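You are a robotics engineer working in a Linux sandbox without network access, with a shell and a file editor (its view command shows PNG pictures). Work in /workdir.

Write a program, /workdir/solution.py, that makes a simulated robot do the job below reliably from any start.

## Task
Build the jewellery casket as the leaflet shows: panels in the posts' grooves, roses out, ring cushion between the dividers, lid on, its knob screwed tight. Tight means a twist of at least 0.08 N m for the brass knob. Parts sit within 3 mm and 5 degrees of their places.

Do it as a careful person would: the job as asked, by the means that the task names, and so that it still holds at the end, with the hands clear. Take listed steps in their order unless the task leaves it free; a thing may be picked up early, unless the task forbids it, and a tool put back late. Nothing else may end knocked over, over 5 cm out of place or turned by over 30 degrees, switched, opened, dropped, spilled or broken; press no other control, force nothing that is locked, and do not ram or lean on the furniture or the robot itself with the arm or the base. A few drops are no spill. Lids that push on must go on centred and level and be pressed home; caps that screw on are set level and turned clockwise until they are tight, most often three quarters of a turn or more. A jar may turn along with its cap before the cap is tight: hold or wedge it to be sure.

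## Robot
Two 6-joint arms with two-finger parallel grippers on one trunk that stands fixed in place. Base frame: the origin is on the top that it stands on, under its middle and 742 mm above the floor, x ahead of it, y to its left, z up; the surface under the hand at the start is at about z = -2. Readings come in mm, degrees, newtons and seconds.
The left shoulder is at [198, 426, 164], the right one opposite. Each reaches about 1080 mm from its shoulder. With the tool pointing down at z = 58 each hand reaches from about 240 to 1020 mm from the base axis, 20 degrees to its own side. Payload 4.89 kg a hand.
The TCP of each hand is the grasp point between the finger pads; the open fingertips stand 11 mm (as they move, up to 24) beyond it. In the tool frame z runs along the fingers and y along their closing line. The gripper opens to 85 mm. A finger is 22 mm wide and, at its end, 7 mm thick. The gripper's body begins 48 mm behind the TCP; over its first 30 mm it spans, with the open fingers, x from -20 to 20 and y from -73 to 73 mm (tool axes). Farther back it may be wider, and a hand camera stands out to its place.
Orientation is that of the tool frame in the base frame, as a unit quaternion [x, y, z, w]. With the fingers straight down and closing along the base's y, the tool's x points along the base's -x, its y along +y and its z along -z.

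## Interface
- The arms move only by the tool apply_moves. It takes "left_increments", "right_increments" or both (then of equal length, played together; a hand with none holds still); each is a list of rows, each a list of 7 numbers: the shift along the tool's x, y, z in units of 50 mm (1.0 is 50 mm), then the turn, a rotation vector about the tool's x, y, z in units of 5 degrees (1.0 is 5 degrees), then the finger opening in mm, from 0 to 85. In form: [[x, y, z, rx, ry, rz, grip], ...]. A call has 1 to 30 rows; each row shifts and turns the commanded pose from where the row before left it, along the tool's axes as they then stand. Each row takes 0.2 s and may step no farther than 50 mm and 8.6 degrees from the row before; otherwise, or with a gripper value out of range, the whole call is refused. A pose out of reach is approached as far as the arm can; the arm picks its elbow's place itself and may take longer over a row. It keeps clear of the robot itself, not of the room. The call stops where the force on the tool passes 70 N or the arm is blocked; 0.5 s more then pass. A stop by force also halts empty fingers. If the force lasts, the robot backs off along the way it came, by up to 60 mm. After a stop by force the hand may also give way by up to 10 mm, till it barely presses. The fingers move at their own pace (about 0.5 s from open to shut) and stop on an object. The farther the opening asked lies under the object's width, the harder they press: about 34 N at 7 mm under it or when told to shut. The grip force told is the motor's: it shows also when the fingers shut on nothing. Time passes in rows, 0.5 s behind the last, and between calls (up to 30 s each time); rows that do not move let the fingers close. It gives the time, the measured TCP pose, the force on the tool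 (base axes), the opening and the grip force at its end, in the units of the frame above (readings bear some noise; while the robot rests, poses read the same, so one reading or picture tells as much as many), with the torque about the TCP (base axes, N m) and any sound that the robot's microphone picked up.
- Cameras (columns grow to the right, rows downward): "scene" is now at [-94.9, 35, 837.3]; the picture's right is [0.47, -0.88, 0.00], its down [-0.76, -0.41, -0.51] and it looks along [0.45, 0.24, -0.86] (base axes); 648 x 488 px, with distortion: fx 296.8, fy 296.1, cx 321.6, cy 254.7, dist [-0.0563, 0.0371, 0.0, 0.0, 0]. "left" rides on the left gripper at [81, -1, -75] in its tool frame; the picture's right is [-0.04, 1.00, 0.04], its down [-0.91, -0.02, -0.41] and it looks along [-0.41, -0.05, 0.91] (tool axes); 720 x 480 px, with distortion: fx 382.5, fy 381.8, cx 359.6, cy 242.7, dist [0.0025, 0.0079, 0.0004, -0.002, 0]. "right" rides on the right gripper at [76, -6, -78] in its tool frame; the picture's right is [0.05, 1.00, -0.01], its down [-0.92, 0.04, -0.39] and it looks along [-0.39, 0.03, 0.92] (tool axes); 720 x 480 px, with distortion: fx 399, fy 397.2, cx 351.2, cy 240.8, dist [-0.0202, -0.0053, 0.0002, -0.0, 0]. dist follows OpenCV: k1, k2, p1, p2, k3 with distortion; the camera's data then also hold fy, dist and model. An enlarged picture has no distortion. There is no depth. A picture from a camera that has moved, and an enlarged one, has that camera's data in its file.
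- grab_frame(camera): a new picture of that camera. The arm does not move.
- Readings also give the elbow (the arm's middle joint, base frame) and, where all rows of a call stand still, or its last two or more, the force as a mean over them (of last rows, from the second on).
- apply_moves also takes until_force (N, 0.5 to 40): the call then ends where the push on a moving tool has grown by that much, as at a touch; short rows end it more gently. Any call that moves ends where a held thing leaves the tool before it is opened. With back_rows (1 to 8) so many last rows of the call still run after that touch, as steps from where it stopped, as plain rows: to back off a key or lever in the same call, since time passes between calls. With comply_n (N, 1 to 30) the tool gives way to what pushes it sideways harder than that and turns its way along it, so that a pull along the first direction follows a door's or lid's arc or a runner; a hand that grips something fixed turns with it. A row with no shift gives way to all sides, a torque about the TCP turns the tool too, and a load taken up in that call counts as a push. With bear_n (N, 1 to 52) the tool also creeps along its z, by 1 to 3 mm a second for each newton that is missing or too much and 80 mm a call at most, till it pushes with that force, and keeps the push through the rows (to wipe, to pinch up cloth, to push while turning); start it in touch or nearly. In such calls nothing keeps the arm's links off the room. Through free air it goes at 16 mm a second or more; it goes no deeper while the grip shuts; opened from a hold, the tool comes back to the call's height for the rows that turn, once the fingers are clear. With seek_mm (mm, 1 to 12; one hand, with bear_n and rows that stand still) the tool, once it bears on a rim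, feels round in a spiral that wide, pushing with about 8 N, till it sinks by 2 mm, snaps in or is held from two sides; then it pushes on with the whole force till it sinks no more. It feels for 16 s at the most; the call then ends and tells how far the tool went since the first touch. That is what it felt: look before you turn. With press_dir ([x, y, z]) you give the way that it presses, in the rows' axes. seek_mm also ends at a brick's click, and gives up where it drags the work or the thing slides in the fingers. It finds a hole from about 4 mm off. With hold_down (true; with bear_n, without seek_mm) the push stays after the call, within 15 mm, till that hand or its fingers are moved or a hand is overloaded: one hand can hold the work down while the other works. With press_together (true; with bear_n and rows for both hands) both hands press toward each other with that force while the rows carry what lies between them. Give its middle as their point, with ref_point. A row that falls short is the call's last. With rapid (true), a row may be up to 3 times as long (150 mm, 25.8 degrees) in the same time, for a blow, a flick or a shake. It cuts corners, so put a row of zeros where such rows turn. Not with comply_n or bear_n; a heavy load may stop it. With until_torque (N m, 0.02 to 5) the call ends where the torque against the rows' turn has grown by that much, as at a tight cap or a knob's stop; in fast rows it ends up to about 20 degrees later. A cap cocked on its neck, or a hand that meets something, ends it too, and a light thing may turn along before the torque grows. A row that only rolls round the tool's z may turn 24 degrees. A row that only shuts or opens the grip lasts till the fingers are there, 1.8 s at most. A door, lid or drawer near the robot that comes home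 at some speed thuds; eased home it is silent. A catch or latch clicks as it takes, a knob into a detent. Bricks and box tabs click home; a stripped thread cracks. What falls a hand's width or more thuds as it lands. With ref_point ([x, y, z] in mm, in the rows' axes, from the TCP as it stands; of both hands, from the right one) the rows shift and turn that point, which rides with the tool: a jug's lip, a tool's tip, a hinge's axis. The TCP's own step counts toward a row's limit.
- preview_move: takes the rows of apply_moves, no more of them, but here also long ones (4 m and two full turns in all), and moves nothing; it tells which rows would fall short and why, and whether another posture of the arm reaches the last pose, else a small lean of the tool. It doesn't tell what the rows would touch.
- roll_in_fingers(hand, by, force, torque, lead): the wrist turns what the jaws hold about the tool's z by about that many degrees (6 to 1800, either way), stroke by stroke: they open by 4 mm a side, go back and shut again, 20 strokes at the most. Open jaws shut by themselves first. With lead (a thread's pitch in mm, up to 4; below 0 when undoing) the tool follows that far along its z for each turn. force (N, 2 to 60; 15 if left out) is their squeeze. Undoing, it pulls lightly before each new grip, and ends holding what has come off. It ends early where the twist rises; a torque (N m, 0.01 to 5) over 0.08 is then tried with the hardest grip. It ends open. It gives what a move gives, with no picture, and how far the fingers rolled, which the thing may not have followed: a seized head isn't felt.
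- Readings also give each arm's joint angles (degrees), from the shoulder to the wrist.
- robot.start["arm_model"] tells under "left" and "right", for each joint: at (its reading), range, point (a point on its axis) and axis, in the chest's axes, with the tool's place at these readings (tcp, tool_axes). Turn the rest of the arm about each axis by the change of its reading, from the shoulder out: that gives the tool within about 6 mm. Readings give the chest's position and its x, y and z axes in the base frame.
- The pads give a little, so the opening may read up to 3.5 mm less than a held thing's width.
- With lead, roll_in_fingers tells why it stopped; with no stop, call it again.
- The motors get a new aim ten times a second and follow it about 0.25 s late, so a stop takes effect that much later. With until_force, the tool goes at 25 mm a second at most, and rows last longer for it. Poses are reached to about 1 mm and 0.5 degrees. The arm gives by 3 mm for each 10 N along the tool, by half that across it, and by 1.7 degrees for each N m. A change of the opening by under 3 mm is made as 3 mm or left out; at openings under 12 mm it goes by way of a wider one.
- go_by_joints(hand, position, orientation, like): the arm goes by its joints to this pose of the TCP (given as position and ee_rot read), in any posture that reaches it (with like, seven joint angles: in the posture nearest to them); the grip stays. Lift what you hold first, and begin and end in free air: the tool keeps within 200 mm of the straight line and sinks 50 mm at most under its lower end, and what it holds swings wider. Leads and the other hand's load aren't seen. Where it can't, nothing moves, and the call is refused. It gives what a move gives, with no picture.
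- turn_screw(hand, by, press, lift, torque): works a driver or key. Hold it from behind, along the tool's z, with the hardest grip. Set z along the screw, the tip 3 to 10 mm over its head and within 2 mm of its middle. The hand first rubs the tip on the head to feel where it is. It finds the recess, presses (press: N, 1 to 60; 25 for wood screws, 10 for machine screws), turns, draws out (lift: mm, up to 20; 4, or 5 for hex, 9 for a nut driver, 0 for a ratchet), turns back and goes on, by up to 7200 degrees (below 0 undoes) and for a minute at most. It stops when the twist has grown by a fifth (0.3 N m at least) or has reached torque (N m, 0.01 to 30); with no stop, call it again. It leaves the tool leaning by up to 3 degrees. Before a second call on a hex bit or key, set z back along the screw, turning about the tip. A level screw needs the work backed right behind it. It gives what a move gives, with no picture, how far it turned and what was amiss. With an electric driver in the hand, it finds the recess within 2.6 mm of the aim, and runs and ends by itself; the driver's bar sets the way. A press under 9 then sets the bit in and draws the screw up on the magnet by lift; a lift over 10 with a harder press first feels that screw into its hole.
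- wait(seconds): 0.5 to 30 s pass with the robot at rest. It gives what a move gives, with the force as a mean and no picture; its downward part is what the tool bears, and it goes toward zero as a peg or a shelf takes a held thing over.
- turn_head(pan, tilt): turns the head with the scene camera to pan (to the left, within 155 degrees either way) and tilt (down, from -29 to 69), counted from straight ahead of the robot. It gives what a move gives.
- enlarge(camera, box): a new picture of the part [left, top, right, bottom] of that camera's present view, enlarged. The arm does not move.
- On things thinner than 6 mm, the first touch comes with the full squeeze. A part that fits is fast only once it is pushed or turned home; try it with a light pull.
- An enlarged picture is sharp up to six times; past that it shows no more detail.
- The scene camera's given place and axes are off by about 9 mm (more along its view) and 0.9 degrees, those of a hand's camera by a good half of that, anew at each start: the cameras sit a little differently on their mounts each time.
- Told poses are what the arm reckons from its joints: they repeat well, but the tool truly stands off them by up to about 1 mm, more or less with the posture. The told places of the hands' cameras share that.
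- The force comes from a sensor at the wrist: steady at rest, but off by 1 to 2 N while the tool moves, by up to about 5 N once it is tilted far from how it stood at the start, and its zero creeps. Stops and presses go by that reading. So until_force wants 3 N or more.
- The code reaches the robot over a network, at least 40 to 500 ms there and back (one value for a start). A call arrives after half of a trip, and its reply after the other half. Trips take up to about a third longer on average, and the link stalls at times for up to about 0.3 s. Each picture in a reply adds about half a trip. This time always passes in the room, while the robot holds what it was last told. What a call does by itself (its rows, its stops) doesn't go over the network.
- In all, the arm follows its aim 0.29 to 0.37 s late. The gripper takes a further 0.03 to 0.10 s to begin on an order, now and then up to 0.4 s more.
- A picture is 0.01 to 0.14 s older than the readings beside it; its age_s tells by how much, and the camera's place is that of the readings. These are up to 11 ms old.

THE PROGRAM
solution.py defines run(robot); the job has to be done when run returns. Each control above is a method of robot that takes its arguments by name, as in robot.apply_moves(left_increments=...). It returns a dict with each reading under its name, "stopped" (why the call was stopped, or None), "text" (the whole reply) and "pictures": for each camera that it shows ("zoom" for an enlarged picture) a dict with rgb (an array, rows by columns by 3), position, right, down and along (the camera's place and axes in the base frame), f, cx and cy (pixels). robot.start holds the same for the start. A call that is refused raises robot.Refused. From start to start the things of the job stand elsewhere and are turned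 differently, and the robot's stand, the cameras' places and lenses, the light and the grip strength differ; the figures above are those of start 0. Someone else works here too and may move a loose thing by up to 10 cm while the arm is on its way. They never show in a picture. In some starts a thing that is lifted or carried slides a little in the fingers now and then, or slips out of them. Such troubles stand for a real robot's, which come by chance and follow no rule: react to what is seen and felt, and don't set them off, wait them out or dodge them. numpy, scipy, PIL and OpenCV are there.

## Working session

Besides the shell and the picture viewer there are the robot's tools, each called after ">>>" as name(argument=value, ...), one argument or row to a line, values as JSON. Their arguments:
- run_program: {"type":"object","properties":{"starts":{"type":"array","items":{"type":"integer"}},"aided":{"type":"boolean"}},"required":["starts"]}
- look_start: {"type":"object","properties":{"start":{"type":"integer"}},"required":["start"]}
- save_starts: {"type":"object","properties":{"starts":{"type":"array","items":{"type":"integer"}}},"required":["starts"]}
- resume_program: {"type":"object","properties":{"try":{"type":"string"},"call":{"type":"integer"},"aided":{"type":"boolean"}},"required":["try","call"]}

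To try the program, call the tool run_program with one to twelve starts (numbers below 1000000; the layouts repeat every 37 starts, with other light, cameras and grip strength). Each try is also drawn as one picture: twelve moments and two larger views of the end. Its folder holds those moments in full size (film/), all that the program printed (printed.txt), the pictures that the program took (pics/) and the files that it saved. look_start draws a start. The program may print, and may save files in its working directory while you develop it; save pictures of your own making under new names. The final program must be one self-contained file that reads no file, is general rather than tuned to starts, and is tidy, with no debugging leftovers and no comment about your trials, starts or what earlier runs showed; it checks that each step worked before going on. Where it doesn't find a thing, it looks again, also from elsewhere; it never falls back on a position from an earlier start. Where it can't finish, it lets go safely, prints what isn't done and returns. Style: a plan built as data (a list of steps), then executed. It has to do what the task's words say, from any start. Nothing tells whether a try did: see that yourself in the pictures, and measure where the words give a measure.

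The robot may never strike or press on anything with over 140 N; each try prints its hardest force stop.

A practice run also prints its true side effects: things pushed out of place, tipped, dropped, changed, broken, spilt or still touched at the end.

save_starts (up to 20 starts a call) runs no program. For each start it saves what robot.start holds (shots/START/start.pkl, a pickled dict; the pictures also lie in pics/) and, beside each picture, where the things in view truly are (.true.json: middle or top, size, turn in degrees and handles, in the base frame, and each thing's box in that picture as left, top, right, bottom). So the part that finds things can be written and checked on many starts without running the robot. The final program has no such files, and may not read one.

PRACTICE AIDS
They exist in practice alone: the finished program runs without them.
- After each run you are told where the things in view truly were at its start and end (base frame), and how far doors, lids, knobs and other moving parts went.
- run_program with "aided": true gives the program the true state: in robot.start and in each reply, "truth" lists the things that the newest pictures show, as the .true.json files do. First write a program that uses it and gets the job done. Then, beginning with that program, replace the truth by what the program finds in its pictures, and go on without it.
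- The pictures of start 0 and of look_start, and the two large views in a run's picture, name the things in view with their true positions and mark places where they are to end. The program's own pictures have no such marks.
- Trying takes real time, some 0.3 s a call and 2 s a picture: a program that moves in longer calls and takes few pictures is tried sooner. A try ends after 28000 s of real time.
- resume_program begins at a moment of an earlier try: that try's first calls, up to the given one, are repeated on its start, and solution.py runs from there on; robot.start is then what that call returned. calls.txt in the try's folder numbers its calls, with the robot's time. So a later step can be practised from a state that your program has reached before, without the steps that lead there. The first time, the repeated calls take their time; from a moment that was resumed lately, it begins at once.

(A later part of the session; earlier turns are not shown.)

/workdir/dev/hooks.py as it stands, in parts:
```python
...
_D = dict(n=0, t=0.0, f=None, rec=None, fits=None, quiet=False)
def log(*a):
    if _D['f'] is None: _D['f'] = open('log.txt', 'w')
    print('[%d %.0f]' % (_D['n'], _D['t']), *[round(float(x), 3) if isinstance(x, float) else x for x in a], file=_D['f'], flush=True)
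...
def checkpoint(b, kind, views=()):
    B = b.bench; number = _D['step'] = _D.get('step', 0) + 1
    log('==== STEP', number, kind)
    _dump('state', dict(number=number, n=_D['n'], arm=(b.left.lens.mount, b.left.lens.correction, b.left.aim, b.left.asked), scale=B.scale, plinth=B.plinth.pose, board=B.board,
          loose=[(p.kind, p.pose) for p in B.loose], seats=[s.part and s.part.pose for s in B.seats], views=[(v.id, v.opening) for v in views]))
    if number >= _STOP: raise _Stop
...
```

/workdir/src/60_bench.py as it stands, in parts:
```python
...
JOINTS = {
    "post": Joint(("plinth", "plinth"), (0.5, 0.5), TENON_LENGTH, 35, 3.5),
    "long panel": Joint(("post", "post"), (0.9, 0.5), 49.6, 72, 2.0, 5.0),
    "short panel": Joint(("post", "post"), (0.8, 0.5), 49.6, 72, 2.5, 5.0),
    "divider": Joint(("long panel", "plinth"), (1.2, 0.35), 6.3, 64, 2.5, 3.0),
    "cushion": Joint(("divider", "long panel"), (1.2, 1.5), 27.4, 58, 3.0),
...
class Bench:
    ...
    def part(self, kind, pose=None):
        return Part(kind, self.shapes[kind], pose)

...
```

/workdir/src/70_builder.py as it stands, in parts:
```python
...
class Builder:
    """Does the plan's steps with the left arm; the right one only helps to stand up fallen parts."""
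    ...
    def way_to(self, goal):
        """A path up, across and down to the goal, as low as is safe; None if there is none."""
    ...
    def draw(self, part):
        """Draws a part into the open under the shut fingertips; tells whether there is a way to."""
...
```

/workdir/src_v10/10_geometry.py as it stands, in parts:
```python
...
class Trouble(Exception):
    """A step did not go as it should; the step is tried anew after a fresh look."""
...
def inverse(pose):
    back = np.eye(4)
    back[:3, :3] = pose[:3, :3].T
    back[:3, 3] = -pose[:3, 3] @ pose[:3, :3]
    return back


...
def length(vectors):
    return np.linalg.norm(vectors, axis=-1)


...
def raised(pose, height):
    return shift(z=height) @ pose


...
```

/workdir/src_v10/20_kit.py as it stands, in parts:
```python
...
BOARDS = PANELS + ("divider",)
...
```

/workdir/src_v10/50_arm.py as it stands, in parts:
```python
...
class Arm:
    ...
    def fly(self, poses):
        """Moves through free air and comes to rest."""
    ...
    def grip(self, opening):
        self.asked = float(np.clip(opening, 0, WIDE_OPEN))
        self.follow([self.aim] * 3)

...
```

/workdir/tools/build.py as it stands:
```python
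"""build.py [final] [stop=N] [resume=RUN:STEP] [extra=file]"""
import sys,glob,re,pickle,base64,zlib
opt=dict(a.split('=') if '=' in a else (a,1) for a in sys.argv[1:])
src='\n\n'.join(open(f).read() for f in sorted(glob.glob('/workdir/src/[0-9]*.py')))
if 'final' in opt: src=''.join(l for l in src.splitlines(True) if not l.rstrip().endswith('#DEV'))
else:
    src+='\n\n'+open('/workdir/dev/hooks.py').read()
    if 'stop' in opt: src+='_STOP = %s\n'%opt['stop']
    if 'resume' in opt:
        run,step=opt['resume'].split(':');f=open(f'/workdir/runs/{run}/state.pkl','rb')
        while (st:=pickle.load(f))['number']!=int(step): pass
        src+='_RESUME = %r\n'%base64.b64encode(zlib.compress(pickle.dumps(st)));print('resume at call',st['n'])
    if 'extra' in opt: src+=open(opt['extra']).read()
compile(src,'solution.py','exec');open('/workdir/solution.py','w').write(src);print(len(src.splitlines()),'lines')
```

>>> resume_program(
  try="035_start247",
  call=728,
)

```text
start 247: the program ran to its end; ended at 1368 s after 377 calls; force stops 0; side effects: none; picture: runs/036_start247/film.png
truly, at the start (base frame, mm): corner post middle [463.0, 416.0, 28.0], turned 21.0 degrees; corner post middle [371.0, 372.0, 29.0], turned -138.0 degrees; corner post middle [334.0, 339.0, 29.0], turned 129.0 degrees; corner post middle [290.0, 276.0, 28.0], turned 159.0 degrees; long rose panel middle [627.0, 378.0, 22.0], turned 42.0 degrees; long rose panel middle [656.0, 345.0, 22.0], turned -138.0 degrees; short rose panel middle [568.0, 443.0, 22.0], turned 41.0 degrees; short rose panel middle [524.0, 490.0, 22.0], turned 52.0 degrees; divider middle [553.0, 468.0, 15.0], turned 42.0 degrees; divider middle [598.0, 410.0, 15.0], turned 9.0 degrees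; ring cushion middle [221.0, 222.0, 13.0], turned 39.0 degrees; casket lid middle [304.0, 91.0, 19.0], turned -60.0 degrees; brass knob middle [176.0, 144.0, 11.0], turned -154.0 degrees; casket leaflet middle [621.0, 103.0, 123.0], turned -139.0 degrees; casket plinth middle [445.0, 252.0, 10.0], turned -138.0 degrees; blue work board middle [419.0, 280.0, 1.0], turned -138.0 degrees
truly, at the end (base frame, mm): corner post middle [354.0, 239.0, 34.0], turned -47.0 degrees; corner post middle [469.0, 341.0, 34.0], turned -138.0 degrees; corner post middle [421.0, 165.0, 34.0], turned 42.0 degrees; corner post middle [535.0, 266.0, 34.0], turned 132.0 degrees; long rose panel middle [478.0, 216.0, 39.0], turned 42.0 degrees; long rose panel middle [412.0, 291.0, 39.0], turned -138.0 degrees; short rose panel middle [568.0, 443.0, 22.0], turned 41.0 degrees; short rose panel middle [388.0, 201.0, 39.0], turned -48.0 degrees; divider middle [553.0, 468.0, 15.0], turned 42.0 degrees; divider middle [598.0, 410.0, 15.0], turned 9.0 degrees; ring cushion middle [221.0, 222.0, 13.0], turned 39.0 degrees; casket lid middle [304.0, 91.0, 19.0], turned -60.0 degrees; brass knob middle [176.0, 144.0, 11.0], turned -154.0 degrees; casket plinth middle [445.0, 252.0, 10.0], turned -138.0 degrees; blue work board middle [419.0, 281.0, 1.0], turned -138.0 degrees; casket leaflet middle [621.0, 103.0, 123.0], turned -139.0 degrees
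```

```bash
cd /workdir && grep -v "grooves\|recheck\|standing\|reseat\|roses\|track" runs/036_start247/log.txt | head -60 | cut -c1-190
```

```text
[0 0] ==== PLAN 4 stand up what lies
[0 0] ==== STEP 1 rescue post
[4 0] ASIDE post (427.3 354.3 9.3 yaw 44.8 tilt 86.6) pitch 0 cost 6.1 (468.9 410.6 13.5 yaw 26.6 tilt 86.6)
[12 864] measure post 0.76 0.74 [ 0.25  0.38 -0.69  0.21 -0.07 -0.59] (428.1 354.1 9.2 yaw 44.9 tilt 86.5)
[12 864] measure post 0.76 0.76 [-0.21  0.04 -0.05  0.05  0.14  0.11] (428.0 354.0 9.0 yaw 44.7 tilt 86.4)
[14 868] settle 1 0.27 [-0.11  0.16 -0.04  0.05  0.03 -0.02]
[15 872] feel 32.6 of 32.0 False 4.0 [-0.5  0.1  0.8] [ 0.01  0.04 -0.01] [-0.09  0.15  0.03 -0.02]
[16 873] gripped 24.0 [-0.6  0.5  0.5]
[17 876] feel -16.3 of -16.0 False 5.0 [-0.4  0.6 -0.5] [-0.04  0.08  0.01] [ 0.07 -0.07 -0.   -0.  ]
[20 880] feel 15.3 of 14.9 False 4.0 [-0.3  0.3  0.4] [-0.    0.04 -0.02] [-0.27  0.22 -0.13 -0.09]
[21 886] feel 14.1 of 17.6 True 3.5 [-0.3  0.3  0.6] [ 0.04  0.06 -0.01] [-0.19  0.27 -0.13 -0.09]
[22 888] opened 33.6 [-0.2  0.9  0.6]
[68 930] ==== STEP 2 survey
[68 930] plinth match 0.91
[68 930] fallen [('post', 0.72, [445, 433, 6], 89)]
[68 930] survey ['lid', 'cushion', 'post', 'long panel', 'long panel', 'short panel', 'short panel', 'divider', 'divider', 'knob', 'post', 'post', 'post']
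[68 930] ==== STEP 3 rescue post
[76 930] ASIDE post (460.7 407.4 5.8 yaw -25.0 tilt 89.4) pitch -45 cost 9.3 (534.5 361.2 -2.6 yaw -168.2 tilt 0.0)
[84 979] measure post 0.77 0.72 [-0.04  1.17  0.06  0.38  0.15 -1.03] (461.7 408.1 5.7 yaw -95.1 tilt 89.2)
[84 979] measure post 0.78 0.78 [ 0.53 -0.02 -0.16 -0.19  0.04 -0.27] (461.7 407.9 6.2 yaw -104.6 tilt 89.2)
[88 985] settle 3 0.56 [-0.28  0.28  0.7  -0.19  0.2  -0.43]
[89 989] feel 31.3 of 31.3 False 4.0 [ 0.5 -0.9  1. ] [ 0.02 -0.19 -0.04] [-0.25  0.25 -0.27  0.05]
[90 990] gripped 17.3 [ 0.5 -1.   1.4]
[91 993] feel -15.9 of -16.0 False 5.0 [ 0.3 -0.9 -0.1] [ 0.02 -0.08 -0.02] [ 0.07  0.46 -0.   -0.  ]
[95 1004] feel 15.1 of 14.9 False 4.0 [-1.2 -1.5  0.2] [-0.14 -0.1  -0.04] [-0.39  0.04  0.05  0.19]
[96 1009] feel 9.4 of 17.8 True 3.5 [-1.  -1.8  0.6] [-0.21 -0.11 -0.05] [-6.3  -0.31 -0.06 -0.15]
[97 1010] opened 26.4 [-1.5 -1.6  0.5]
[143 1051] ==== STEP 4 survey
[143 1051] plinth match 0.914
[143 1051] survey ['lid', 'cushion', 'post', 'long panel', 'long panel', 'short panel', 'short panel', 'divider', 'divider', 'knob', 'post', 'post', 'post']
[143 1051] ==== PLAN 5 stand the posts in the plinth
[143 1051] ==== STEP 5 post
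[153 1064] measure post 0.83 0.73 [ 0.44  0.43 -0.19  0.2   0.08  0.19] (420.8 164.8 1.9 yaw 41.1 tilt 0.2)
[153 1064] facing [0.83 0.68 0.55 0.72]
[153 1064] INSPECT post [ 0.04  0.11 -0.3   0.14  0.11 -0.79]
[153 1064] ==== STEP 6 post
[163 1072] measure post 0.90 0.88 [-0.32 -0.54  0.15 -0.33  0.38  0.24] (534.5 266.3 2.5 yaw 131.3 tilt 0.2)
[163 1072] facing [0.9  0.83 0.72 0.83]
[163 1072] INSPECT post [ 0.23 -0.05  0.31  0.    0.16 -0.52]
[163 1072] ==== STEP 7 post
[173 1080] measure post 0.83 0.82 [-0.74 -0.09  0.    0.05  0.37  0.64] (468.3 340.5 2.3 yaw -138.1 tilt 0.0)
[173 1080] facing [0.83 0.74 0.57 0.68]
[173 1080] INSPECT post [-0.02 -0.91  0.1  -0.03  0.01  0.04]
[173 1080] ==== STEP 8 post
[176 1080] MOVE post (534.4 361.1 -3.4 yaw -167.4 tilt 0.1) pitch 0 cost 1.7 (355.2 237.8 2.3 yaw -48.1 tilt 0.0) True
[184 1090] measure plinth 0.87 0.67 [-0.2  -0.55 -0.01  0.    0.   -0.1 ] (445.0 252.4 -2.8 yaw -138.2 tilt 0.0)
[184 1090] fitting -0.0 -0.0 0.0 [-0. -0. -0. -0. -0. -0. -0. -0.]
[193 1102] measure post 0.92 0.91 [-0.15 -0.04  0.07  0.12 -0.01 -0.12] (534.6 361.2 -2.5 yaw -167.5 tilt 0.1)
[193 1102] facing [0.92 0.82 0.61 0.73]
[193 1102] measure post 0.94 0.94 [ 0.   -0.04 -0.01  0.02  0.03  0.13] (534.5 361.2 -2.5 yaw -167.4 tilt 0.1)
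[195 1106] settle 1 0.89 [ 0.05  0.62 -0.4   0.08  0.16  0.32]
[196 1109] feel 32.8 of 32.4 False 4.0 [0.2 0.  0.4] [-0.02  0.03 -0.01] [ 0.09  0.5   0.27 -0.14]
[197 1111] gripped 17.3 [-0.1 -0.2  0.2]
[198 1114] feel -16.4 of -16.0 False 5.0 [-0.5  0.  -0.7] [ 0.02 -0.06  0.01] [-0.43  0.52 -0.   -0.  ]
[203 1129] feel 15.5 of 19.5 True 3.0 [-0.5  0.   0.2] [ 0.05  0.05 -0.03] [0.4  0.6  0.29 0.08]
[203 1129] gauge 0.527
[206 1130] measure post 0.85 0.85 [-0.3   0.14 -0.08 -0.11  0.69 -0.16] (351.1 235.2 26.9 yaw -48.4 tilt 0.5)
[206 1130] hold [ 0.34 -0.25 -0.32 -0.11 -0.38  0.16]
[209 1135] settle 3 0.92 [-0.01 -0.35  0.45 -0.1  -0.14  0.09]
[210 1139] feel 5.7 of 5.2 False 3.5 [-1.1 -0.9 -0.2] [ 0.04 -0.01 -0.02] [-0.06  0.01  0.03 -0.42]
```

```bash
cd /workdir && cat > dev/x_slip.py <<'E'
_insert, _rescue = Builder.insert, Builder.rescue
def _slipping(b, move):
    kind, arm = move.part.kind, b.arm
    if 'rng' not in _D:
        rng = _D['rng'] = np.random.default_rng(int(b.bench.board[0, 3] * 1000))
        _D['todo'] = {'post': rng.integers(4), **{str(k): rng.integers(2) * (k in BOARDS) for k in rng.choice(BOARDS + ('cushion', 'knob'), 2, False)}}
        log('TEST drops', _D['todo'])
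    _D['todo'][kind] = _D['todo'].get(kind, -5) - 1
    if _D['todo'][kind] != -1: return _insert(b, move)
    goal = raised(move.goal @ inverse(b.hold), JOINTS[kind].above)
    path, far = b.way_to(goal), length((goal - arm.pose)[:2, 3]) * _D['rng'].uniform(.15, .85)
    arm.fly(path[:1 + next(i for i, p in enumerate(path) if length((goal - p)[:2, 3]) < far)])
    arm.grip(b.grasp.width + 5)
    raise Trouble('TEST dropped the ' + kind)
def _drawing(b, part):
    if _FORCE_DRAW and 'drew' not in _D and 'rng' in _D and _D['rng'].random() < .4:
        _D['drew'] = 1; checkpoint(b, 'forced draw')
        if b.draw(part): return True
    return _rescue(b, part)
Builder.insert, Builder.rescue = _slipping, _drawing
_FORCE_DRAW = True
_STOP = 90
E
python tools/build.py extra=dev/x_slip.py
```

```text
2444 lines
```

>>> run_program(
  starts=[233,234,237,238,240,241,242,245,249,252,254,255],
)

```text
start 233: the program ran to its end; ended at 1650 s after 1273 calls; force stops 0; side effects: none; picture: runs/037_start233/film.png
truly, at the start (base frame, mm): corner post middle [415.0, 449.0, 34.0], turned -122.0 degrees; corner post middle [371.0, 407.0, 30.0], turned -36.0 degrees; corner post middle [313.0, 346.0, 35.0], turned -137.0 degrees; long rose panel middle [597.0, 389.0, 29.0], turned 43.0 degrees; long rose panel middle [626.0, 358.0, 29.0], turned 43.0 degrees; short rose panel middle [470.0, 514.0, 29.0], turned 2.0 degrees; short rose panel middle [568.0, 420.0, 29.0], turned 8.0 degrees; divider middle [539.0, 451.0, 21.0], turned -137.0 degrees; divider middle [510.0, 483.0, 21.0], turned 43.0 degrees; ring cushion middle [225.0, 204.0, 20.0], turned -14.0 degrees; casket lid middle [290.0, 96.0, 25.0], turned 37.0 degrees; brass knob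 middle [152.0, 171.0, 18.0], turned 146.0 degrees; casket leaflet middle [607.0, 108.0, 130.0], turned -136.0 degrees; blue work board middle [397.0, 291.0, 8.0], turned -137.0 degrees; casket plinth middle [422.0, 264.0, 17.0], turned -137.0 degrees; yellow shorts middle [130.0, -141.0, 30.0], its own corners (two of the hem, then the upper outer ends) [[86.0, -170.0, -1.0], [170.0, -253.0, -1.0], [259.0, -189.0, 1.0], [177.0, -62.0, 0.0]], the middle of its top edge [196.0, -187.0, -1.0], 18% lying open
truly, at the end (base frame, mm): corner post middle [444.0, 349.0, 40.0], turned -137.0 degrees; corner post middle [336.0, 248.0, 40.0], turned -48.0 degrees; corner post middle [401.0, 177.0, 40.0], turned 43.0 degrees; corner post middle [510.0, 278.0, 40.0], turned 132.0 degrees; long rose panel middle [390.0, 298.0, 45.0], turned -137.0 degrees; long rose panel middle [455.0, 227.0, 45.0], turned 43.0 degrees; short rose panel middle [369.0, 212.0, 45.0], turned -47.0 degrees; short rose panel middle [421.0, 97.0, 4.0], turned -131.0 degrees; divider middle [539.0, 451.0, 21.0], turned -137.0 degrees; divider middle [510.0, 483.0, 21.0], turned 43.0 degrees; ring cushion middle [225.0, 204.0, 20.0], turned -14.0 degrees; casket lid middle [290.0, 96.0, 25.0], turned 37.0 degrees; brass knob middle [152.0, 171.0, 18.0], turned 146.0 degrees; casket plinth middle [423.0, 263.0, 17.0], turned -137.0 degrees; blue work board middle [397.0, 291.0, 8.0], turned -137.0 degrees; casket leaflet middle [607.0, 108.0, 130.0], turned -136.0 degrees
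stand the posts in the plinth: TEST dropped the post
slide the short panels into the grooves, roses out: TEST dropped the short panel
stand up what lies: the hand finds no free way
slide the short panels into the grooves, roses out: no short panel stands ready
slide the short panels into the grooves, roses out: no short panel stands ready
slide the short panels into the grooves, roses out: no short panel stands ready
slide the short panels into the grooves, roses out: no short panel stands ready
slide the short panels into the grooves, roses out: no short panel stands ready
slide the short panels into the grooves, roses out: no short panel stands ready
slide the short panels into the grooves, roses out: no short panel stands ready
Not done: slide the short panels into the grooves, roses out; stand the dividers in the lining; lay the ring cushion between the dividers; put the lid on; start the knob on its stud; screw the knob tight

start 234: the program ran to its end; ended at 3784 s after 1986 calls; force stops 0; side effects: none; picture: runs/037_start234/film.png
truly, at the start (base frame, mm): corner post middle [408.0, 397.0, 27.0], turned 175.0 degrees; corner post middle [345.0, 337.0, 28.0], turned -135.0 degrees; corner post middle [335.0, 293.0, 27.0], turned -143.0 degrees; corner post middle [277.0, 269.0, 28.0], turned -135.0 degrees; long rose panel middle [612.0, 351.0, 21.0], turned 54.0 degrees; long rose panel middle [636.0, 320.0, 21.0], turned 46.0 degrees; short rose panel middle [557.0, 389.0, 21.0], turned 9.0 degrees; short rose panel middle [493.0, 468.0, 21.0], turned -136.0 degrees; divider middle [533.0, 417.0, 14.0], turned 10.0 degrees; divider middle [464.0, 501.0, 14.0], turned -122.0 degrees; ring cushion middle [188.0, 175.0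, 12.0], turned -175.0 degrees; casket lid middle [300.0, 65.0, 18.0], turned 42.0 degrees; brass knob middle [170.0, 103.0, 10.0], turned -114.0 degrees; casket leaflet middle [617.0, 88.0, 123.0], turned -135.0 degrees; casket plinth middle [423.0, 224.0, 10.0], turned -135.0 degrees; blue work board middle [397.0, 251.0, 0.0], turned -135.0 degrees
truly, at the end (base frame, mm): corner post middle [505.0, 233.0, 33.0], turned 138.0 degrees; corner post middle [549.0, 399.0, 27.0], turned 105.0 degrees; corner post middle [435.0, 300.0, 33.0], turned -134.0 degrees; corner post middle [402.0, 126.0, 33.0], turned 46.0 degrees; long rose panel middle [375.0, 238.0, 38.0], turned -134.0 degrees; long rose panel middle [454.0, 179.0, 38.0], turned 46.0 degrees; short rose panel middle [369.0, 159.0, 38.0], turned -45.0 degrees; short rose panel middle [471.0, 266.0, 38.0], turned 136.0 degrees; divider middle [403.0, 195.0, 31.0], turned -44.0 degrees; divider middle [437.0, 230.0, 31.0], turned 136.0 degrees; ring cushion middle [286.0, 108.0, 34.0], turned 133.0 degrees; casket lid middle [300.0, 65.0, 18.0], turned 42.0 degrees; brass knob middle [170.0, 103.0, 10.0], turned -114.0 degrees; casket plinth middle [419.0, 213.0, 10.0], turned -134.0 degrees; blue work board middle [397.0, 251.0, 0.0], turned -135.0 degrees; casket leaflet middle [617.0, 88.0, 123.0], turned -135.0 degrees
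stand the posts in the plinth: TEST dropped the post
slide the long panels into the grooves, roses out: TEST dropped the long panel
slide the short panels into the grooves, roses out: the arm stopped: stopped in row 5 (left hand): the held thing left the tool; the commanded pose is now the measured one
stand the dividers in the lining: the arm stopped: stopped in row 11 (left hand): the held thing left the tool; the commanded pose is now the measured one
lay the ring cushion between the dividers: TEST dropped the cushion
stand up what lies: the arm stopped: stopped in row 14 (left hand): the held thing left the tool; the commanded pose is now the measured one
stand up what lies: the fingers did not close on the cushion
stand up what lies: the fingers did not come down on the cushion
stand up what lies: the cushion is not where it was thought to be
lay the ring cushion between the dividers: there is no room to grip the cushion
lay the ring cushion between the dividers: the cushion is not where it was thought to be
stand up what lies: the fingers did not close on the cushion
stand up what lies: the fingers did not close on the cushion
stand up what lies: the fingers did not close on the cushion
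stand the posts in the plinth: no post stands ready
stand up what lies: the fingers did not close on the cushion
Not done: stand up what lies; stand the posts in the plinth; slide the short panels into the grooves, roses out; stand the dividers in the lining; lay the ring cushion between the dividers; put the lid on; start the knob on its stud; screw the knob tight

start 237: the program ran to its end; ended at 3313 s after 2401 calls; force stops 0; side effects: none; picture: runs/037_start237/film.png
truly, at the start (base frame, mm): corner post middle [405.0, 394.0, 37.0], turned 131.0 degrees; corner post middle [356.0, 383.0, 36.0], turned 145.0 degrees; corner post middle [305.0, 314.0, 36.0], turned -144.0 degrees; corner post middle [298.0, 252.0, 36.0], turned -89.0 degrees; long rose panel middle [611.0, 389.0, 30.0], turned 42.0 degrees; long rose panel middle [660.0, 336.0, 30.0], turned 42.0 degrees; short rose panel middle [508.0, 502.0, 30.0], turned -138.0 degrees; short rose panel middle [571.0, 443.0, 30.0], turned -108.0 degrees; divider middle [599.0, 402.0, 23.0], turned -138.0 degrees; divider middle [523.0, 467.0, 23.0], turned 30.0 degrees; ring cushion middle [218.0, 206.0, 21.0], turned 146.0 degrees; casket lid middle [292.0, 66.0, 27.0], turned 43.0 degrees; brass knob middle [154.0, 133.0, 19.0], turned 145.0 degrees; blue work board middle [418.0, 267.0, 8.0], turned -138.0 degrees; casket plinth middle [444.0, 238.0, 18.0], turned -138.0 degrees; casket leaflet middle [606.0, 74.0, 130.0], turned -137.0 degrees
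truly, at the end (base frame, mm): corner post middle [359.0, 221.0, 42.0], turned -46.0 degrees; corner post middle [544.0, 256.0, 42.0], turned 134.0 degrees; corner post middle [430.0, 148.0, 42.0], turned 42.0 degrees; corner post middle [473.0, 330.0, 42.0], turned -136.0 degrees; long rose panel middle [416.0, 275.0, 48.0], turned -137.0 degrees; long rose panel middle [488.0, 202.0, 48.0], turned 44.0 degrees; short rose panel middle [508.0, 293.0, 48.0], turned 134.0 degrees; short rose panel middle [394.0, 185.0, 48.0], turned -46.0 degrees; divider middle [465.0, 249.0, 31.0], turned 134.0 degrees; divider middle [439.0, 226.0, 40.0], turned -46.0 degrees; ring cushion middle [230.0, 173.0, 21.0], turned -77.0 degrees; casket lid middle [292.0, 65.0, 27.0], turned 44.0 degrees; brass knob middle [154.0, 133.0, 19.0], turned 145.0 degrees; casket plinth middle [451.0, 239.0, 18.0], turned -136.0 degrees; blue work board middle [418.0, 267.0, 8.0], turned -138.0 degrees; casket leaflet middle [606.0, 74.0, 130.0], turned -137.0 degrees
stand the posts in the plinth: TEST dropped the post
stand up what lies: the arm stopped: stopped in row 13 (left hand): the arm was blocked (forearm on something outside); the commanded pose is now the measured one
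slide the long panels into the grooves, roses out: TEST dropped the long panel
lay the ring cushion between the dividers: TEST dropped the cushion
stand up what lies: the fingers did not close on the cushion
stand the dividers in the lining: no divider stands ready
lay the ring cushion between the dividers: the cushion does not find its seat
stand the dividers in the lining: no divider stands ready
stand the dividers in the lining: no divider stands ready
stand up what lies: the fingers did not close on the divider
stand up what lies: the fingers did not close on the divider
stand up what lies: the fingers did not close on the divider
stand up what lies: the divider is not where it was thought to be
stand up what lies: the fingers met something on their way to the divider
stand up what lies: the fingers met something on their way to the divider
Not done: stand up what lies; stand the dividers in the lining; lay the ring cushion between the dividers; put the lid on; start the knob on its stud; screw the knob tight

start 238: the program ran to its end; ended at 2547 s after 1801 calls; force stops 0; side effects: none; picture: runs/037_start238/film.png
truly, at the start (base frame, mm): corner post middle [412.0, 445.0, 31.0], turned -95.0 degrees; corner post middle [346.0, 361.0, 32.0], turned 39.0 degrees; corner post middle [308.0, 328.0, 32.0], turned 41.0 degrees; long rose panel middle [610.0, 365.0, 25.0], turned -139.0 degrees; long rose panel middle [631.0, 344.0, 25.0], turned 43.0 degrees; short rose panel middle [517.0, 455.0, 25.0], turned 71.0 degrees; short rose panel middle [551.0, 433.0, 25.0], turned 79.0 degrees; divider middle [491.0, 501.0, 17.0], turned -139.0 degrees; divider middle [580.0, 399.0, 17.0], turned 40.0 degrees; ring cushion middle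 [195.0, 205.0, 15.0], turned -157.0 degrees; casket lid middle [272.0, 72.0, 21.0], turned 51.0 degrees; brass knob middle [113.0, 149.0, 13.0], turned 83.0 degrees; casket leaflet middle [568.0, 53.0, 124.0], turned -138.0 degrees; blue work board middle [395.0, 267.0, 2.0], turned -139.0 degrees; casket plinth middle [421.0, 237.0, 12.0], turned -139.0 degrees
truly, at the end (base frame, mm): corner post middle [447.0, 328.0, 37.0], turned -139.0 degrees; corner post middle [396.0, 146.0, 37.0], turned 41.0 degrees; corner post middle [328.0, 224.0, 37.0], turned -49.0 degrees; short rose panel middle [362.0, 186.0, 43.0], turned -50.0 degrees; casket lid middle [421.0, 237.0, 72.0], turned 40.0 degrees; brass knob middle [421.0, 237.0, 88.0], turned -24.0 degrees; casket plinth middle [422.0, 237.0, 12.0], turned -139.0 degrees; blue work board middle [395.0, 266.0, 2.0], turned -139.0 degrees; casket leaflet middle [568.0, 53.0, 124.0], turned -138.0 degrees
stand the posts in the plinth: TEST dropped the post
slide the short panels into the grooves, roses out: TEST dropped the short panel
start the knob on its stud: TEST dropped the knob
stand up what lies: the fingers met something on their way to the knob
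start the knob on its stud: the fingers did not close on the knob
The casket is built.

start 240: the program ran to its end; ended at 2222 s after 1481 calls; force stops 0; side effects: none; picture: runs/037_start240/film.png
truly, at the start (base frame, mm): corner post middle [446.0, 454.0, 33.0], turned -60.0 degrees; corner post middle [384.0, 340.0, 33.0], turned -152.0 degrees; corner post middle [337.0, 327.0, 34.0], turned -136.0 degrees; corner post middle [308.0, 245.0, 33.0], turned 89.0 degrees; long rose panel middle [620.0, 375.0, 28.0], turned 44.0 degrees; long rose panel middle [650.0, 344.0, 28.0], turned -137.0 degrees; short rose panel middle [561.0, 436.0, 28.0], turned -136.0 degrees; short rose panel middle [591.0, 406.0, 28.0], turned -105.0 degrees; divider middle [502.0, 498.0, 20.0], turned -104.0 degrees; divider middle [547.0, 460.0, 20.0], turned 45.0 degrees; ring cushion middle [242.0, 205.0, 19.0], turned -61.0 degrees; casket lid middle [313.0, 85.0, 24.0], turned 52.0 degrees; brass knob middle [168.0, 101.0, 17.0], turned -114.0 degrees; casket leaflet middle [587.0, 56.0, 129.0], turned -135.0 degrees; casket plinth middle [447.0, 246.0, 16.0], turned -136.0 degrees; blue work board middle [422.0, 273.0, 7.0], turned -136.0 degrees
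truly, at the end (base frame, mm): corner post middle [361.0, 231.0, 39.0], turned -44.0 degrees; corner post middle [428.0, 161.0, 39.0], turned 44.0 degrees; short rose panel middle [394.0, 196.0, 44.0], turned -47.0 degrees; casket lid middle [448.0, 247.0, 73.0], turned 43.0 degrees; brass knob middle [448.0, 247.0, 87.0], turned -160.0 degrees; casket plinth middle [448.0, 248.0, 16.0], turned -136.0 degrees; blue work board middle [422.0, 273.0, 7.0], turned -136.0 degrees; casket leaflet middle [587.0, 56.0, 129.0], turned -135.0 degrees
stand the posts in the plinth: TEST dropped the post
slide the long panels into the grooves, roses out: TEST dropped the long panel
stand the dividers in the lining: TEST dropped the divider
stand up what lies: the arm stopped: stopped in row 3 (left hand): the held thing left the tool; the commanded pose is now the measured one
The casket is built.

start 241: the program ran to its end; ended at 3705 s after 2326 calls; force stops 0; side effects: none; picture: runs/037_start241/film.png
truly, at the start (base frame, mm): corner post middle [451.0, 455.0, 37.0], turned 120.0 degrees; corner post middle [368.0, 360.0, 38.0], turned -46.0 degrees; corner post middle [331.0, 328.0, 38.0], turned 42.0 degrees; corner post middle [248.0, 264.0, 37.0], turned 123.0 degrees; long rose panel middle [611.0, 357.0, 31.0], turned 41.0 degrees; long rose panel middle [671.0, 324.0, 31.0], turned 43.0 degrees; short rose panel middle [554.0, 457.0, 31.0], turned 53.0 degrees; short rose panel middle [568.0, 398.0, 31.0], turned 23.0 degrees; divider middle [501.0, 473.0, 24.0], turned -118.0 degrees; divider middle [563.0, 430.0, 24.0], turned -138.0 degrees; ring cushion middle [211.0, 205.0, 22.0], turned 40.0 degrees; casket lid middle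 [297.0, 77.0, 27.0], turned 45.0 degrees; brass knob middle [180.0, 145.0, 20.0], turned 113.0 degrees; casket leaflet middle [630.0, 95.0, 132.0], turned -136.0 degrees; casket plinth middle [440.0, 242.0, 19.0], turned -138.0 degrees; blue work board middle [415.0, 270.0, 9.0], turned -138.0 degrees
truly, at the end (base frame, mm): corner post middle [528.0, 254.0, 42.0], turned 132.0 degrees; corner post middle [462.0, 327.0, 42.0], turned -138.0 degrees; corner post middle [416.0, 153.0, 42.0], turned 41.0 degrees; corner post middle [351.0, 226.0, 42.0], turned -48.0 degrees; long rose panel middle [472.0, 203.0, 48.0], turned 42.0 degrees; long rose panel middle [406.0, 276.0, 48.0], turned -138.0 degrees; short rose panel middle [495.0, 290.0, 48.0], turned -48.0 degrees; short rose panel middle [384.0, 190.0, 48.0], turned -48.0 degrees; divider middle [455.0, 254.0, 40.0], turned 132.0 degrees; divider middle [428.0, 228.0, 40.0], turned 132.0 degrees; ring cushion middle [237.0, 221.0, 22.0], turned 132.0 degrees; casket lid middle [297.0, 77.0, 27.0], turned 45.0 degrees; brass knob middle [179.0, 145.0, 20.0], turned 113.0 degrees; casket plinth middle [439.0, 240.0, 19.0], turned -138.0 degrees; blue work board middle [415.0, 270.0, 9.0], turned -138.0 degrees; casket leaflet middle [630.0, 95.0, 132.0], turned -136.0 degrees
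stand the posts in the plinth: TEST dropped the post
slide the short panels into the grooves, roses out: TEST dropped the short panel
lay the ring cushion between the dividers: TEST dropped the cushion
stand up what lies: the fingers did not come down on the cushion
stand up what lies: the fingers did not come down on the cushion
stand up what lies: the fingers did not close on the cushion
lay the ring cushion between the dividers: the cushion does not find its seat
stand the dividers in the lining: no divider stands ready
lay the ring cushion between the dividers: the cushion does not find its seat
lay the ring cushion between the dividers: the cushion does not find its seat
lay the ring cushion between the dividers: the cushion does not find its seat
lay the ring cushion between the dividers: the cushion does not find its seat
lay the ring cushion between the dividers: the cushion does not find its seat
lay the ring cushion between the dividers: the cushion does not find its seat
Not done: lay the ring cushion between the dividers; put the lid on; start the knob on its stud; screw the knob tight

start 242: the program ran to its end; ended at 3561 s after 1996 calls; force stops 0; side effects: none; picture: runs/037_start242/film.png
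truly, at the start (base frame, mm): corner post middle [339.0, 411.0, 37.0], turned 155.0 degrees; corner post middle [285.0, 362.0, 38.0], turned -129.0 degrees; corner post middle [244.0, 315.0, 33.0], turned 51.0 degrees; corner post middle [230.0, 228.0, 37.0], turned -75.0 degrees; long rose panel middle [533.0, 407.0, 31.0], turned 51.0 degrees; long rose panel middle [567.0, 379.0, 31.0], turned -129.0 degrees; short rose panel middle [394.0, 537.0, 31.0], turned 47.0 degrees; short rose panel middle [410.0, 485.0, 31.0], turned 35.0 degrees; divider middle [449.0, 455.0, 24.0], turned 23.0 degrees; divider middle [500.0, 434.0, 24.0], turned 51.0 degrees; ring cushion middle [152.0, 200.0, 22.0], turned -94.0 degrees; casket lid middle [260.0, 70.0, 28.0], turned 47.0 degrees; brass knob middle [71.0, 118.0, 20.0], turned 35.0 degrees; casket leaflet middle [564.0, 134.0, 132.0], turned -130.0 degrees; earring box middle [465.0, 916.0, 8.0], turned -177.0 degrees; casket plinth middle [375.0, 256.0, 19.0], turned -129.0 degrees
truly, at the end (base frame, mm): corner post middle [365.0, 167.0, 43.0], turned 51.0 degrees; corner post middle [290.0, 229.0, 43.0], turned -39.0 degrees; short rose panel middle [327.0, 198.0, 48.0], turned -40.0 degrees; casket lid middle [375.0, 256.0, 77.0], turned 50.0 degrees; brass knob middle [375.0, 256.0, 91.0], turned -89.0 degrees; casket plinth middle [375.0, 256.0, 19.0], turned -129.0 degrees; blue work board middle [346.0, 280.0, 10.0], turned -129.0 degrees; casket leaflet middle [564.0, 134.0, 132.0], turned -130.0 degrees
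stand the posts in the plinth: TEST dropped the post
lay the ring cushion between the dividers: TEST dropped the cushion
stand up what lies: the fingers did not close on the cushion
lay the ring cushion between the dividers: the cushion does not find its seat
lay the ring cushion between the dividers: the cushion does not find its seat
lay the ring cushion between the dividers: the cushion does not find its seat
stand the dividers in the lining: no divider stands ready
stand the dividers in the lining: the arm stopped: stopped in row 4 (left hand): the held thing left the tool; the commanded pose is now the measured one
start the knob on its stud: TEST dropped the knob
The casket is built.

start 245: the program ran to its end; ended at 1567 s after 1097 calls; force stops 0; side effects: none; picture: runs/037_start245/film.png
truly, at the start (base frame, mm): corner post middle [358.0, 444.0, 33.0], turned -33.0 degrees; corner post middle [326.0, 406.0, 33.0], turned -130.0 degrees; corner post middle [294.0, 368.0, 33.0], turned 54.0 degrees; corner post middle [214.0, 320.0, 32.0], turned -36.0 degrees; long rose panel middle [580.0, 422.0, 26.0], turned 42.0 degrees; long rose panel middle [613.0, 418.0, 26.0], turned 50.0 degrees; short rose panel middle [538.0, 497.0, 26.0], turned 47.0 degrees; short rose panel middle [478.0, 532.0, 26.0], turned 79.0 degrees; divider middle [424.0, 570.0, 18.0], turned 61.0 degrees; divider middle [512.0, 504.0, 18.0], turned -130.0 degrees; ring cushion middle [188.0, 242.0, 17.0], turned -171.0 degrees; casket lid middle [292.0, 127.0, 22.0], turned 48.0 degrees; brass knob middle [125.0, 178.0, 15.0], turned -116.0 degrees; casket leaflet middle [597.0, 143.0, 126.0], turned -134.0 degrees; casket plinth middle [416.0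, 297.0, 14.0], turned -130.0 degrees; yellow shorts middle [173.0, -139.0, 27.0], its own corners (two of the hem, then the upper outer ends) [[133.0, -173.0, -5.0], [226.0, -246.0, -5.0], [307.0, -172.0, -3.0], [210.0, -55.0, -3.0]], the middle of its top edge [244.0, -177.0, -5.0], 18% lying open
truly, at the end (base frame, mm): corner post middle [328.0, 271.0, 38.0], turned -39.0 degrees; corner post middle [404.0, 205.0, 38.0], turned 50.0 degrees; short rose panel middle [365.0, 239.0, 43.0], turned -41.0 degrees; casket lid middle [415.0, 296.0, 72.0], turned 48.0 degrees; brass knob middle [415.0, 296.0, 87.0], turned -129.0 degrees; casket plinth middle [415.0, 297.0, 14.0], turned -130.0 degrees; blue work board middle [386.0, 322.0, 4.0], turned -130.0 degrees; casket leaflet middle [597.0, 143.0, 126.0], turned -134.0 degrees
stand the posts in the plinth: TEST dropped the post
slide the short panels into the grooves, roses out: TEST dropped the short panel
lay the ring cushion between the dividers: TEST dropped the cushion
The casket is built.

start 249: the program ran to its end; ended at 1529 s after 1160 calls; force stops 0; side effects: none; picture: runs/037_start249/film.png
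truly, at the start (base frame, mm): corner post middle [379.0, 418.0, 32.0], turned 140.0 degrees; corner post middle [344.0, 383.0, 32.0], turned 45.0 degrees; corner post middle [309.0, 348.0, 32.0], turned 133.0 degrees; corner post middle [233.0, 309.0, 31.0], turned -83.0 degrees; long rose panel middle [597.0, 405.0, 25.0], turned 45.0 degrees; long rose panel middle [623.0, 392.0, 25.0], turned 38.0 degrees; short rose panel middle [453.0, 522.0, 25.0], turned -167.0 degrees; short rose panel middle [575.0, 416.0, 25.0], turned 38.0 degrees; divider middle [541.0, 448.0, 18.0], turned -141.0 degrees; divider middle [504.0, 497.0, 18.0], turned 45.0 degrees; ring cushion middle [180.0, 223.0, 16.0], turned -148.0 degrees; casket lid middle [278.0, 115.0, 22.0], turned 44.0 degrees; brass knob middle [140.0, 150.0, 14.0], turned -26.0 degrees; casket leaflet middle [617.0, 122.0, 126.0], turned -133.0 degrees; casket plinth middle [424.0, 269.0, 13.0], turned -135.0 degrees; blue work board middle [397.0, 295.0, 4.0], turned -135.0 degrees
truly, at the end (base frame, mm): corner post middle [443.0, 358.0, 37.0], turned -134.0 degrees; corner post middle [406.0, 181.0, 37.0], turned 45.0 degrees; corner post middle [513.0, 289.0, 37.0], turned 136.0 degrees; corner post middle [337.0, 250.0, 37.0], turned -45.0 degrees; long rose panel middle [390.0, 304.0, 42.0], turned -134.0 degrees; long rose panel middle [460.0, 234.0, 42.0], turned 45.0 degrees; short rose panel middle [478.0, 324.0, 42.0], turned 135.0 degrees; short rose panel middle [412.0, 106.0, 4.0], turned 35.0 degrees; divider middle [541.0, 448.0, 18.0], turned -141.0 degrees; divider middle [504.0, 497.0, 18.0], turned 45.0 degrees; ring cushion middle [180.0, 223.0, 16.0], turned -148.0 degrees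; casket lid middle [278.0, 115.0, 22.0], turned 44.0 degrees; brass knob middle [140.0, 150.0, 14.0], turned -26.0 degrees; casket plinth middle [425.0, 269.0, 13.0], turned -135.0 degrees; blue work board middle [397.0, 295.0, 4.0], turned -135.0 degrees; casket leaflet middle [618.0, 121.0, 126.0], turned -133.0 degrees
stand the posts in the plinth: TEST dropped the post
slide the short panels into the grooves, roses out: TEST dropped the short panel
stand up what lies: the hand finds no free way
slide the short panels into the grooves, roses out: no short panel stands ready
slide the short panels into the grooves, roses out: no short panel stands ready
slide the short panels into the grooves, roses out: no short panel stands ready
slide the short panels into the grooves, roses out: no short panel stands ready
slide the short panels into the grooves, roses out: no short panel stands ready
slide the short panels into the grooves, roses out: no short panel stands ready
slide the short panels into the grooves, roses out: no short panel stands ready
Not done: slide the short panels into the grooves, roses out; stand the dividers in the lining; lay the ring cushion between the dividers; put the lid on; start the knob on its stud; screw the knob tight

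start 252: the program ran to its end; ended at 2101 s after 1437 calls; force stops 0; side effects: none; picture: runs/037_start252/film.png
truly, at the start (base frame, mm): corner post middle [439.0, 461.0, 31.0], turned 57.0 degrees; corner post middle [350.0, 412.0, 32.0], turned 130.0 degrees; corner post middle [316.0, 373.0, 32.0], turned -131.0 degrees; corner post middle [283.0, 334.0, 32.0], turned -50.0 degrees; long rose panel middle [596.0, 457.0, 25.0], turned 53.0 degrees; long rose panel middle [635.0, 436.0, 25.0], turned 44.0 degrees; short rose panel middle [528.0, 512.0, 25.0], turned 13.0 degrees; short rose panel middle [482.0, 542.0, 25.0], turned -157.0 degrees; divider middle [463.0, 578.0, 17.0], turned 49.0 degrees; divider middle [576.0, 481.0, 17.0], turned 49.0 degrees; ring cushion middle [237.0, 227.0, 15.0], turned 126.0 degrees; casket lid middle [315.0, 108.0, 21.0], turned 49.0 degrees; brass knob middle [200.0, 146.0, 13.0], turned -138.0 degrees; casket leaflet middle [606.0, 134.0, 124.0], turned -133.0 degrees; blue work board middle [411.0, 325.0, 2.0], turned -131.0 degrees; casket plinth middle [441.0, 299.0, 12.0], turned -131.0 degrees
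truly, at the end (base frame, mm): corner post middle [350.0, 274.0, 37.0], turned -41.0 degrees; corner post middle [429.0, 205.0, 37.0], turned 49.0 degrees; corner post middle [454.0, 393.0, 37.0], turned -131.0 degrees; long rose panel middle [402.0, 333.0, 42.0], turned -131.0 degrees; short rose panel middle [389.0, 240.0, 42.0], turned -42.0 degrees; casket lid middle [441.0, 298.0, 73.0], turned 46.0 degrees; brass knob middle [441.0, 298.0, 88.0], turned 6.0 degrees; casket plinth middle [441.0, 299.0, 12.0], turned -131.0 degrees; blue work board middle [411.0, 325.0, 2.0], turned -131.0 degrees; casket leaflet middle [606.0, 134.0, 124.0], turned -133.0 degrees
stand the posts in the plinth: TEST dropped the post
stand the posts in the plinth: no post stands ready
stand the posts in the plinth: no post stands ready
stand up what lies: the post is not where it was thought to be
stand the posts in the plinth: no post stands ready
slide the short panels into the grooves, roses out: TEST dropped the short panel
start the knob on its stud: TEST dropped the knob
The casket is built.

start 254: the program ran to its end; ended at 5310 s after 3336 calls; force stops 0; side effects: none; picture: runs/037_start254/film.png
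truly, at the start (base frame, mm): corner post middle [340.0, 442.0, 33.0], turned 48.0 degrees; corner post middle [306.0, 404.0, 33.0], turned 147.0 degrees; corner post middle [272.0, 367.0, 33.0], turned -123.0 degrees; corner post middle [197.0, 288.0, 32.0], turned -163.0 degrees; long rose panel middle [564.0, 438.0, 26.0], turned 48.0 degrees; long rose panel middle [598.0, 408.0, 26.0], turned 48.0 degrees; short rose panel middle [498.0, 498.0, 26.0], turned -101.0 degrees; short rose panel middle [544.0, 456.0, 26.0], turned 41.0 degrees; divider middle [411.0, 569.0, 19.0], turned 46.0 degrees; divider middle [463.0, 512.0, 19.0], turned 80.0 degrees; ring cushion middle [190.0, 214.0, 17.0], turned -142.0 degrees; casket lid middle [282.0, 90.0, 23.0], turned -138.0 degrees; brass knob middle [133.0, 141.0, 15.0], turned 0.0 degrees; casket leaflet middle [566.0, 130.0, 126.0], turned -134.0 degrees; casket plinth middle [393.0, 291.0, 14.0], turned -132.0 degrees; blue work board middle [365.0, 317.0, 4.0], turned -132.0 degrees
truly, at the end (base frame, mm): corner post middle [411.0, 385.0, 38.0], turned -132.0 degrees; corner post middle [381.0, 201.0, 38.0], turned 47.0 degrees; corner post middle [486.0, 316.0, 38.0], turned 138.0 degrees; corner post middle [306.0, 270.0, 38.0], turned -42.0 degrees; long rose panel middle [358.0, 327.0, 44.0], turned -132.0 degrees; long rose panel middle [434.0, 259.0, 44.0], turned 48.0 degrees; short rose panel middle [448.0, 351.0, 44.0], turned 138.0 degrees; short rose panel middle [344.0, 235.0, 44.0], turned -42.0 degrees; divider middle [385.0, 279.0, 36.0], turned -42.0 degrees; divider middle [409.0, 310.0, 36.0], turned -42.0 degrees; ring cushion middle [241.0, 222.0, 17.0], turned -43.0 degrees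; casket lid middle [281.0, 89.0, 23.0], turned -139.0 degrees; brass knob middle [133.0, 141.0, 15.0], turned 0.0 degrees; casket leaflet middle [566.0, 130.0, 126.0], turned -134.0 degrees; casket plinth middle [396.0, 293.0, 14.0], turned -132.0 degrees; blue work board middle [364.0, 317.0, 4.0], turned -132.0 degrees
stand the posts in the plinth: TEST dropped the post
stand the dividers in the lining: TEST dropped the divider
slide the short panels into the grooves, roses out: no short panel stands ready
lay the ring cushion between the dividers: TEST dropped the cushion
stand up what lies: the fingers did not close on the cushion
stand up what lies: the fingers did not close on the cushion
stand up what lies: the fingers did not come down on the cushion
stand up what lies: the fingers did not come down on the cushion
lay the ring cushion between the dividers: no cushion stands ready
stand up what lies: the fingers did not close on the cushion
stand the dividers in the lining: no divider stands ready
lay the ring cushion between the dividers: the cushion does not find its seat
lay the ring cushion between the dividers: the cushion does not find its seat
lay the ring cushion between the dividers: the cushion jams on its way down
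lay the ring cushion between the dividers: the cushion jams on its way down

start 255: the program ran to its end; ended at 4307 s after 2696 calls; force stops 0; side effects: none; picture: runs/037_start255/film.png
truly, at the start (base frame, mm): corner post middle [457.0, 540.0, 31.0], turned -67.0 degrees; corner post middle [380.0, 441.0, 32.0], turned 46.0 degrees; corner post middle [345.0, 404.0, 32.0], turned -134.0 degrees; corner post middle [310.0, 368.0, 32.0], turned 50.0 degrees; long rose panel middle [640.0, 466.0, 25.0], turned 46.0 degrees; long rose panel middle [655.0, 443.0, 25.0], turned 39.0 degrees; short rose panel middle [576.0, 528.0, 25.0], turned 46.0 degrees; short rose panel middle [608.0, 497.0, 25.0], turned 75.0 degrees; divider middle [511.0, 590.0, 17.0], turned 46.0 degrees; divider middle [540.0, 553.0, 17.0], turned 81.0 degrees; ring cushion middle [252.0, 260.0, 15.0], turned 68.0 degrees; casket lid middle [326.0, 150.0, 21.0], turned 47.0 degrees; brass knob middle [197.0, 179.0, 14.0], turned 42.0 degrees; casket leaflet middle [620.0, 152.0, 125.0], turned -134.0 degrees; blue work board middle [436.0, 351.0, 3.0], turned -134.0 degrees; casket plinth middle [464.0, 324.0, 13.0], turned -134.0 degrees
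truly, at the end (base frame, mm): corner post middle [380.0, 311.0, 37.0], turned -45.0 degrees; corner post middle [491.0, 421.0, 37.0], turned -135.0 degrees; corner post middle [562.0, 348.0, 37.0], turned 134.0 degrees; corner post middle [451.0, 239.0, 37.0], turned 44.0 degrees; long rose panel middle [507.0, 294.0, 43.0], turned 44.0 degrees; long rose panel middle [435.0, 366.0, 43.0], turned -135.0 degrees; short rose panel middle [415.0, 276.0, 43.0], turned -45.0 degrees; short rose panel middle [526.0, 385.0, 43.0], turned 135.0 degrees; divider middle [470.0, 330.0, 26.0], turned 135.0 degrees; divider middle [458.0, 317.0, 35.0], turned -46.0 degrees; ring cushion middle [282.0, 272.0, 15.0], turned 136.0 degrees; casket lid middle [326.0, 150.0, 21.0], turned 47.0 degrees; brass knob middle [197.0, 180.0, 14.0], turned 42.0 degrees; casket plinth middle [471.0, 330.0, 13.0], turned -136.0 degrees; blue work board middle [436.0, 351.0, 3.0], turned -134.0 degrees; casket leaflet middle [620.0, 152.0, 125.0], turned -134.0 degrees
stand the posts in the plinth: TEST dropped the post
stand the dividers in the lining: TEST dropped the divider
stand the dividers in the lining: no divider stands ready
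lay the ring cushion between the dividers: TEST dropped the cushion
lay the ring cushion between the dividers: there is no room to grip the cushion
stand up what lies: the fingers did not close on the cushion
stand up what lies: the fingers did not close on the cushion
stand up what lies: the fingers did not come down on the cushion
stand up what lies: the fingers met something on their way to the cushion
stand up what lies: the fingers met something on their way to the cushion
lay the ring cushion between the dividers: the cushion does not find its seat
lay the ring cushion between the dividers: the cushion does not find its seat
stand the dividers in the lining: no divider stands ready
stand up what lies: the fingers did not come down on the divider
stand up what lies: the fingers did not come down on the divider
stand up what lies: the fingers did not come down on the divider
Not done: stand up what lies; stand the dividers in the lining; lay the ring cushion between the dividers; put the lid on; start the knob on its stud; screw the knob tight
```

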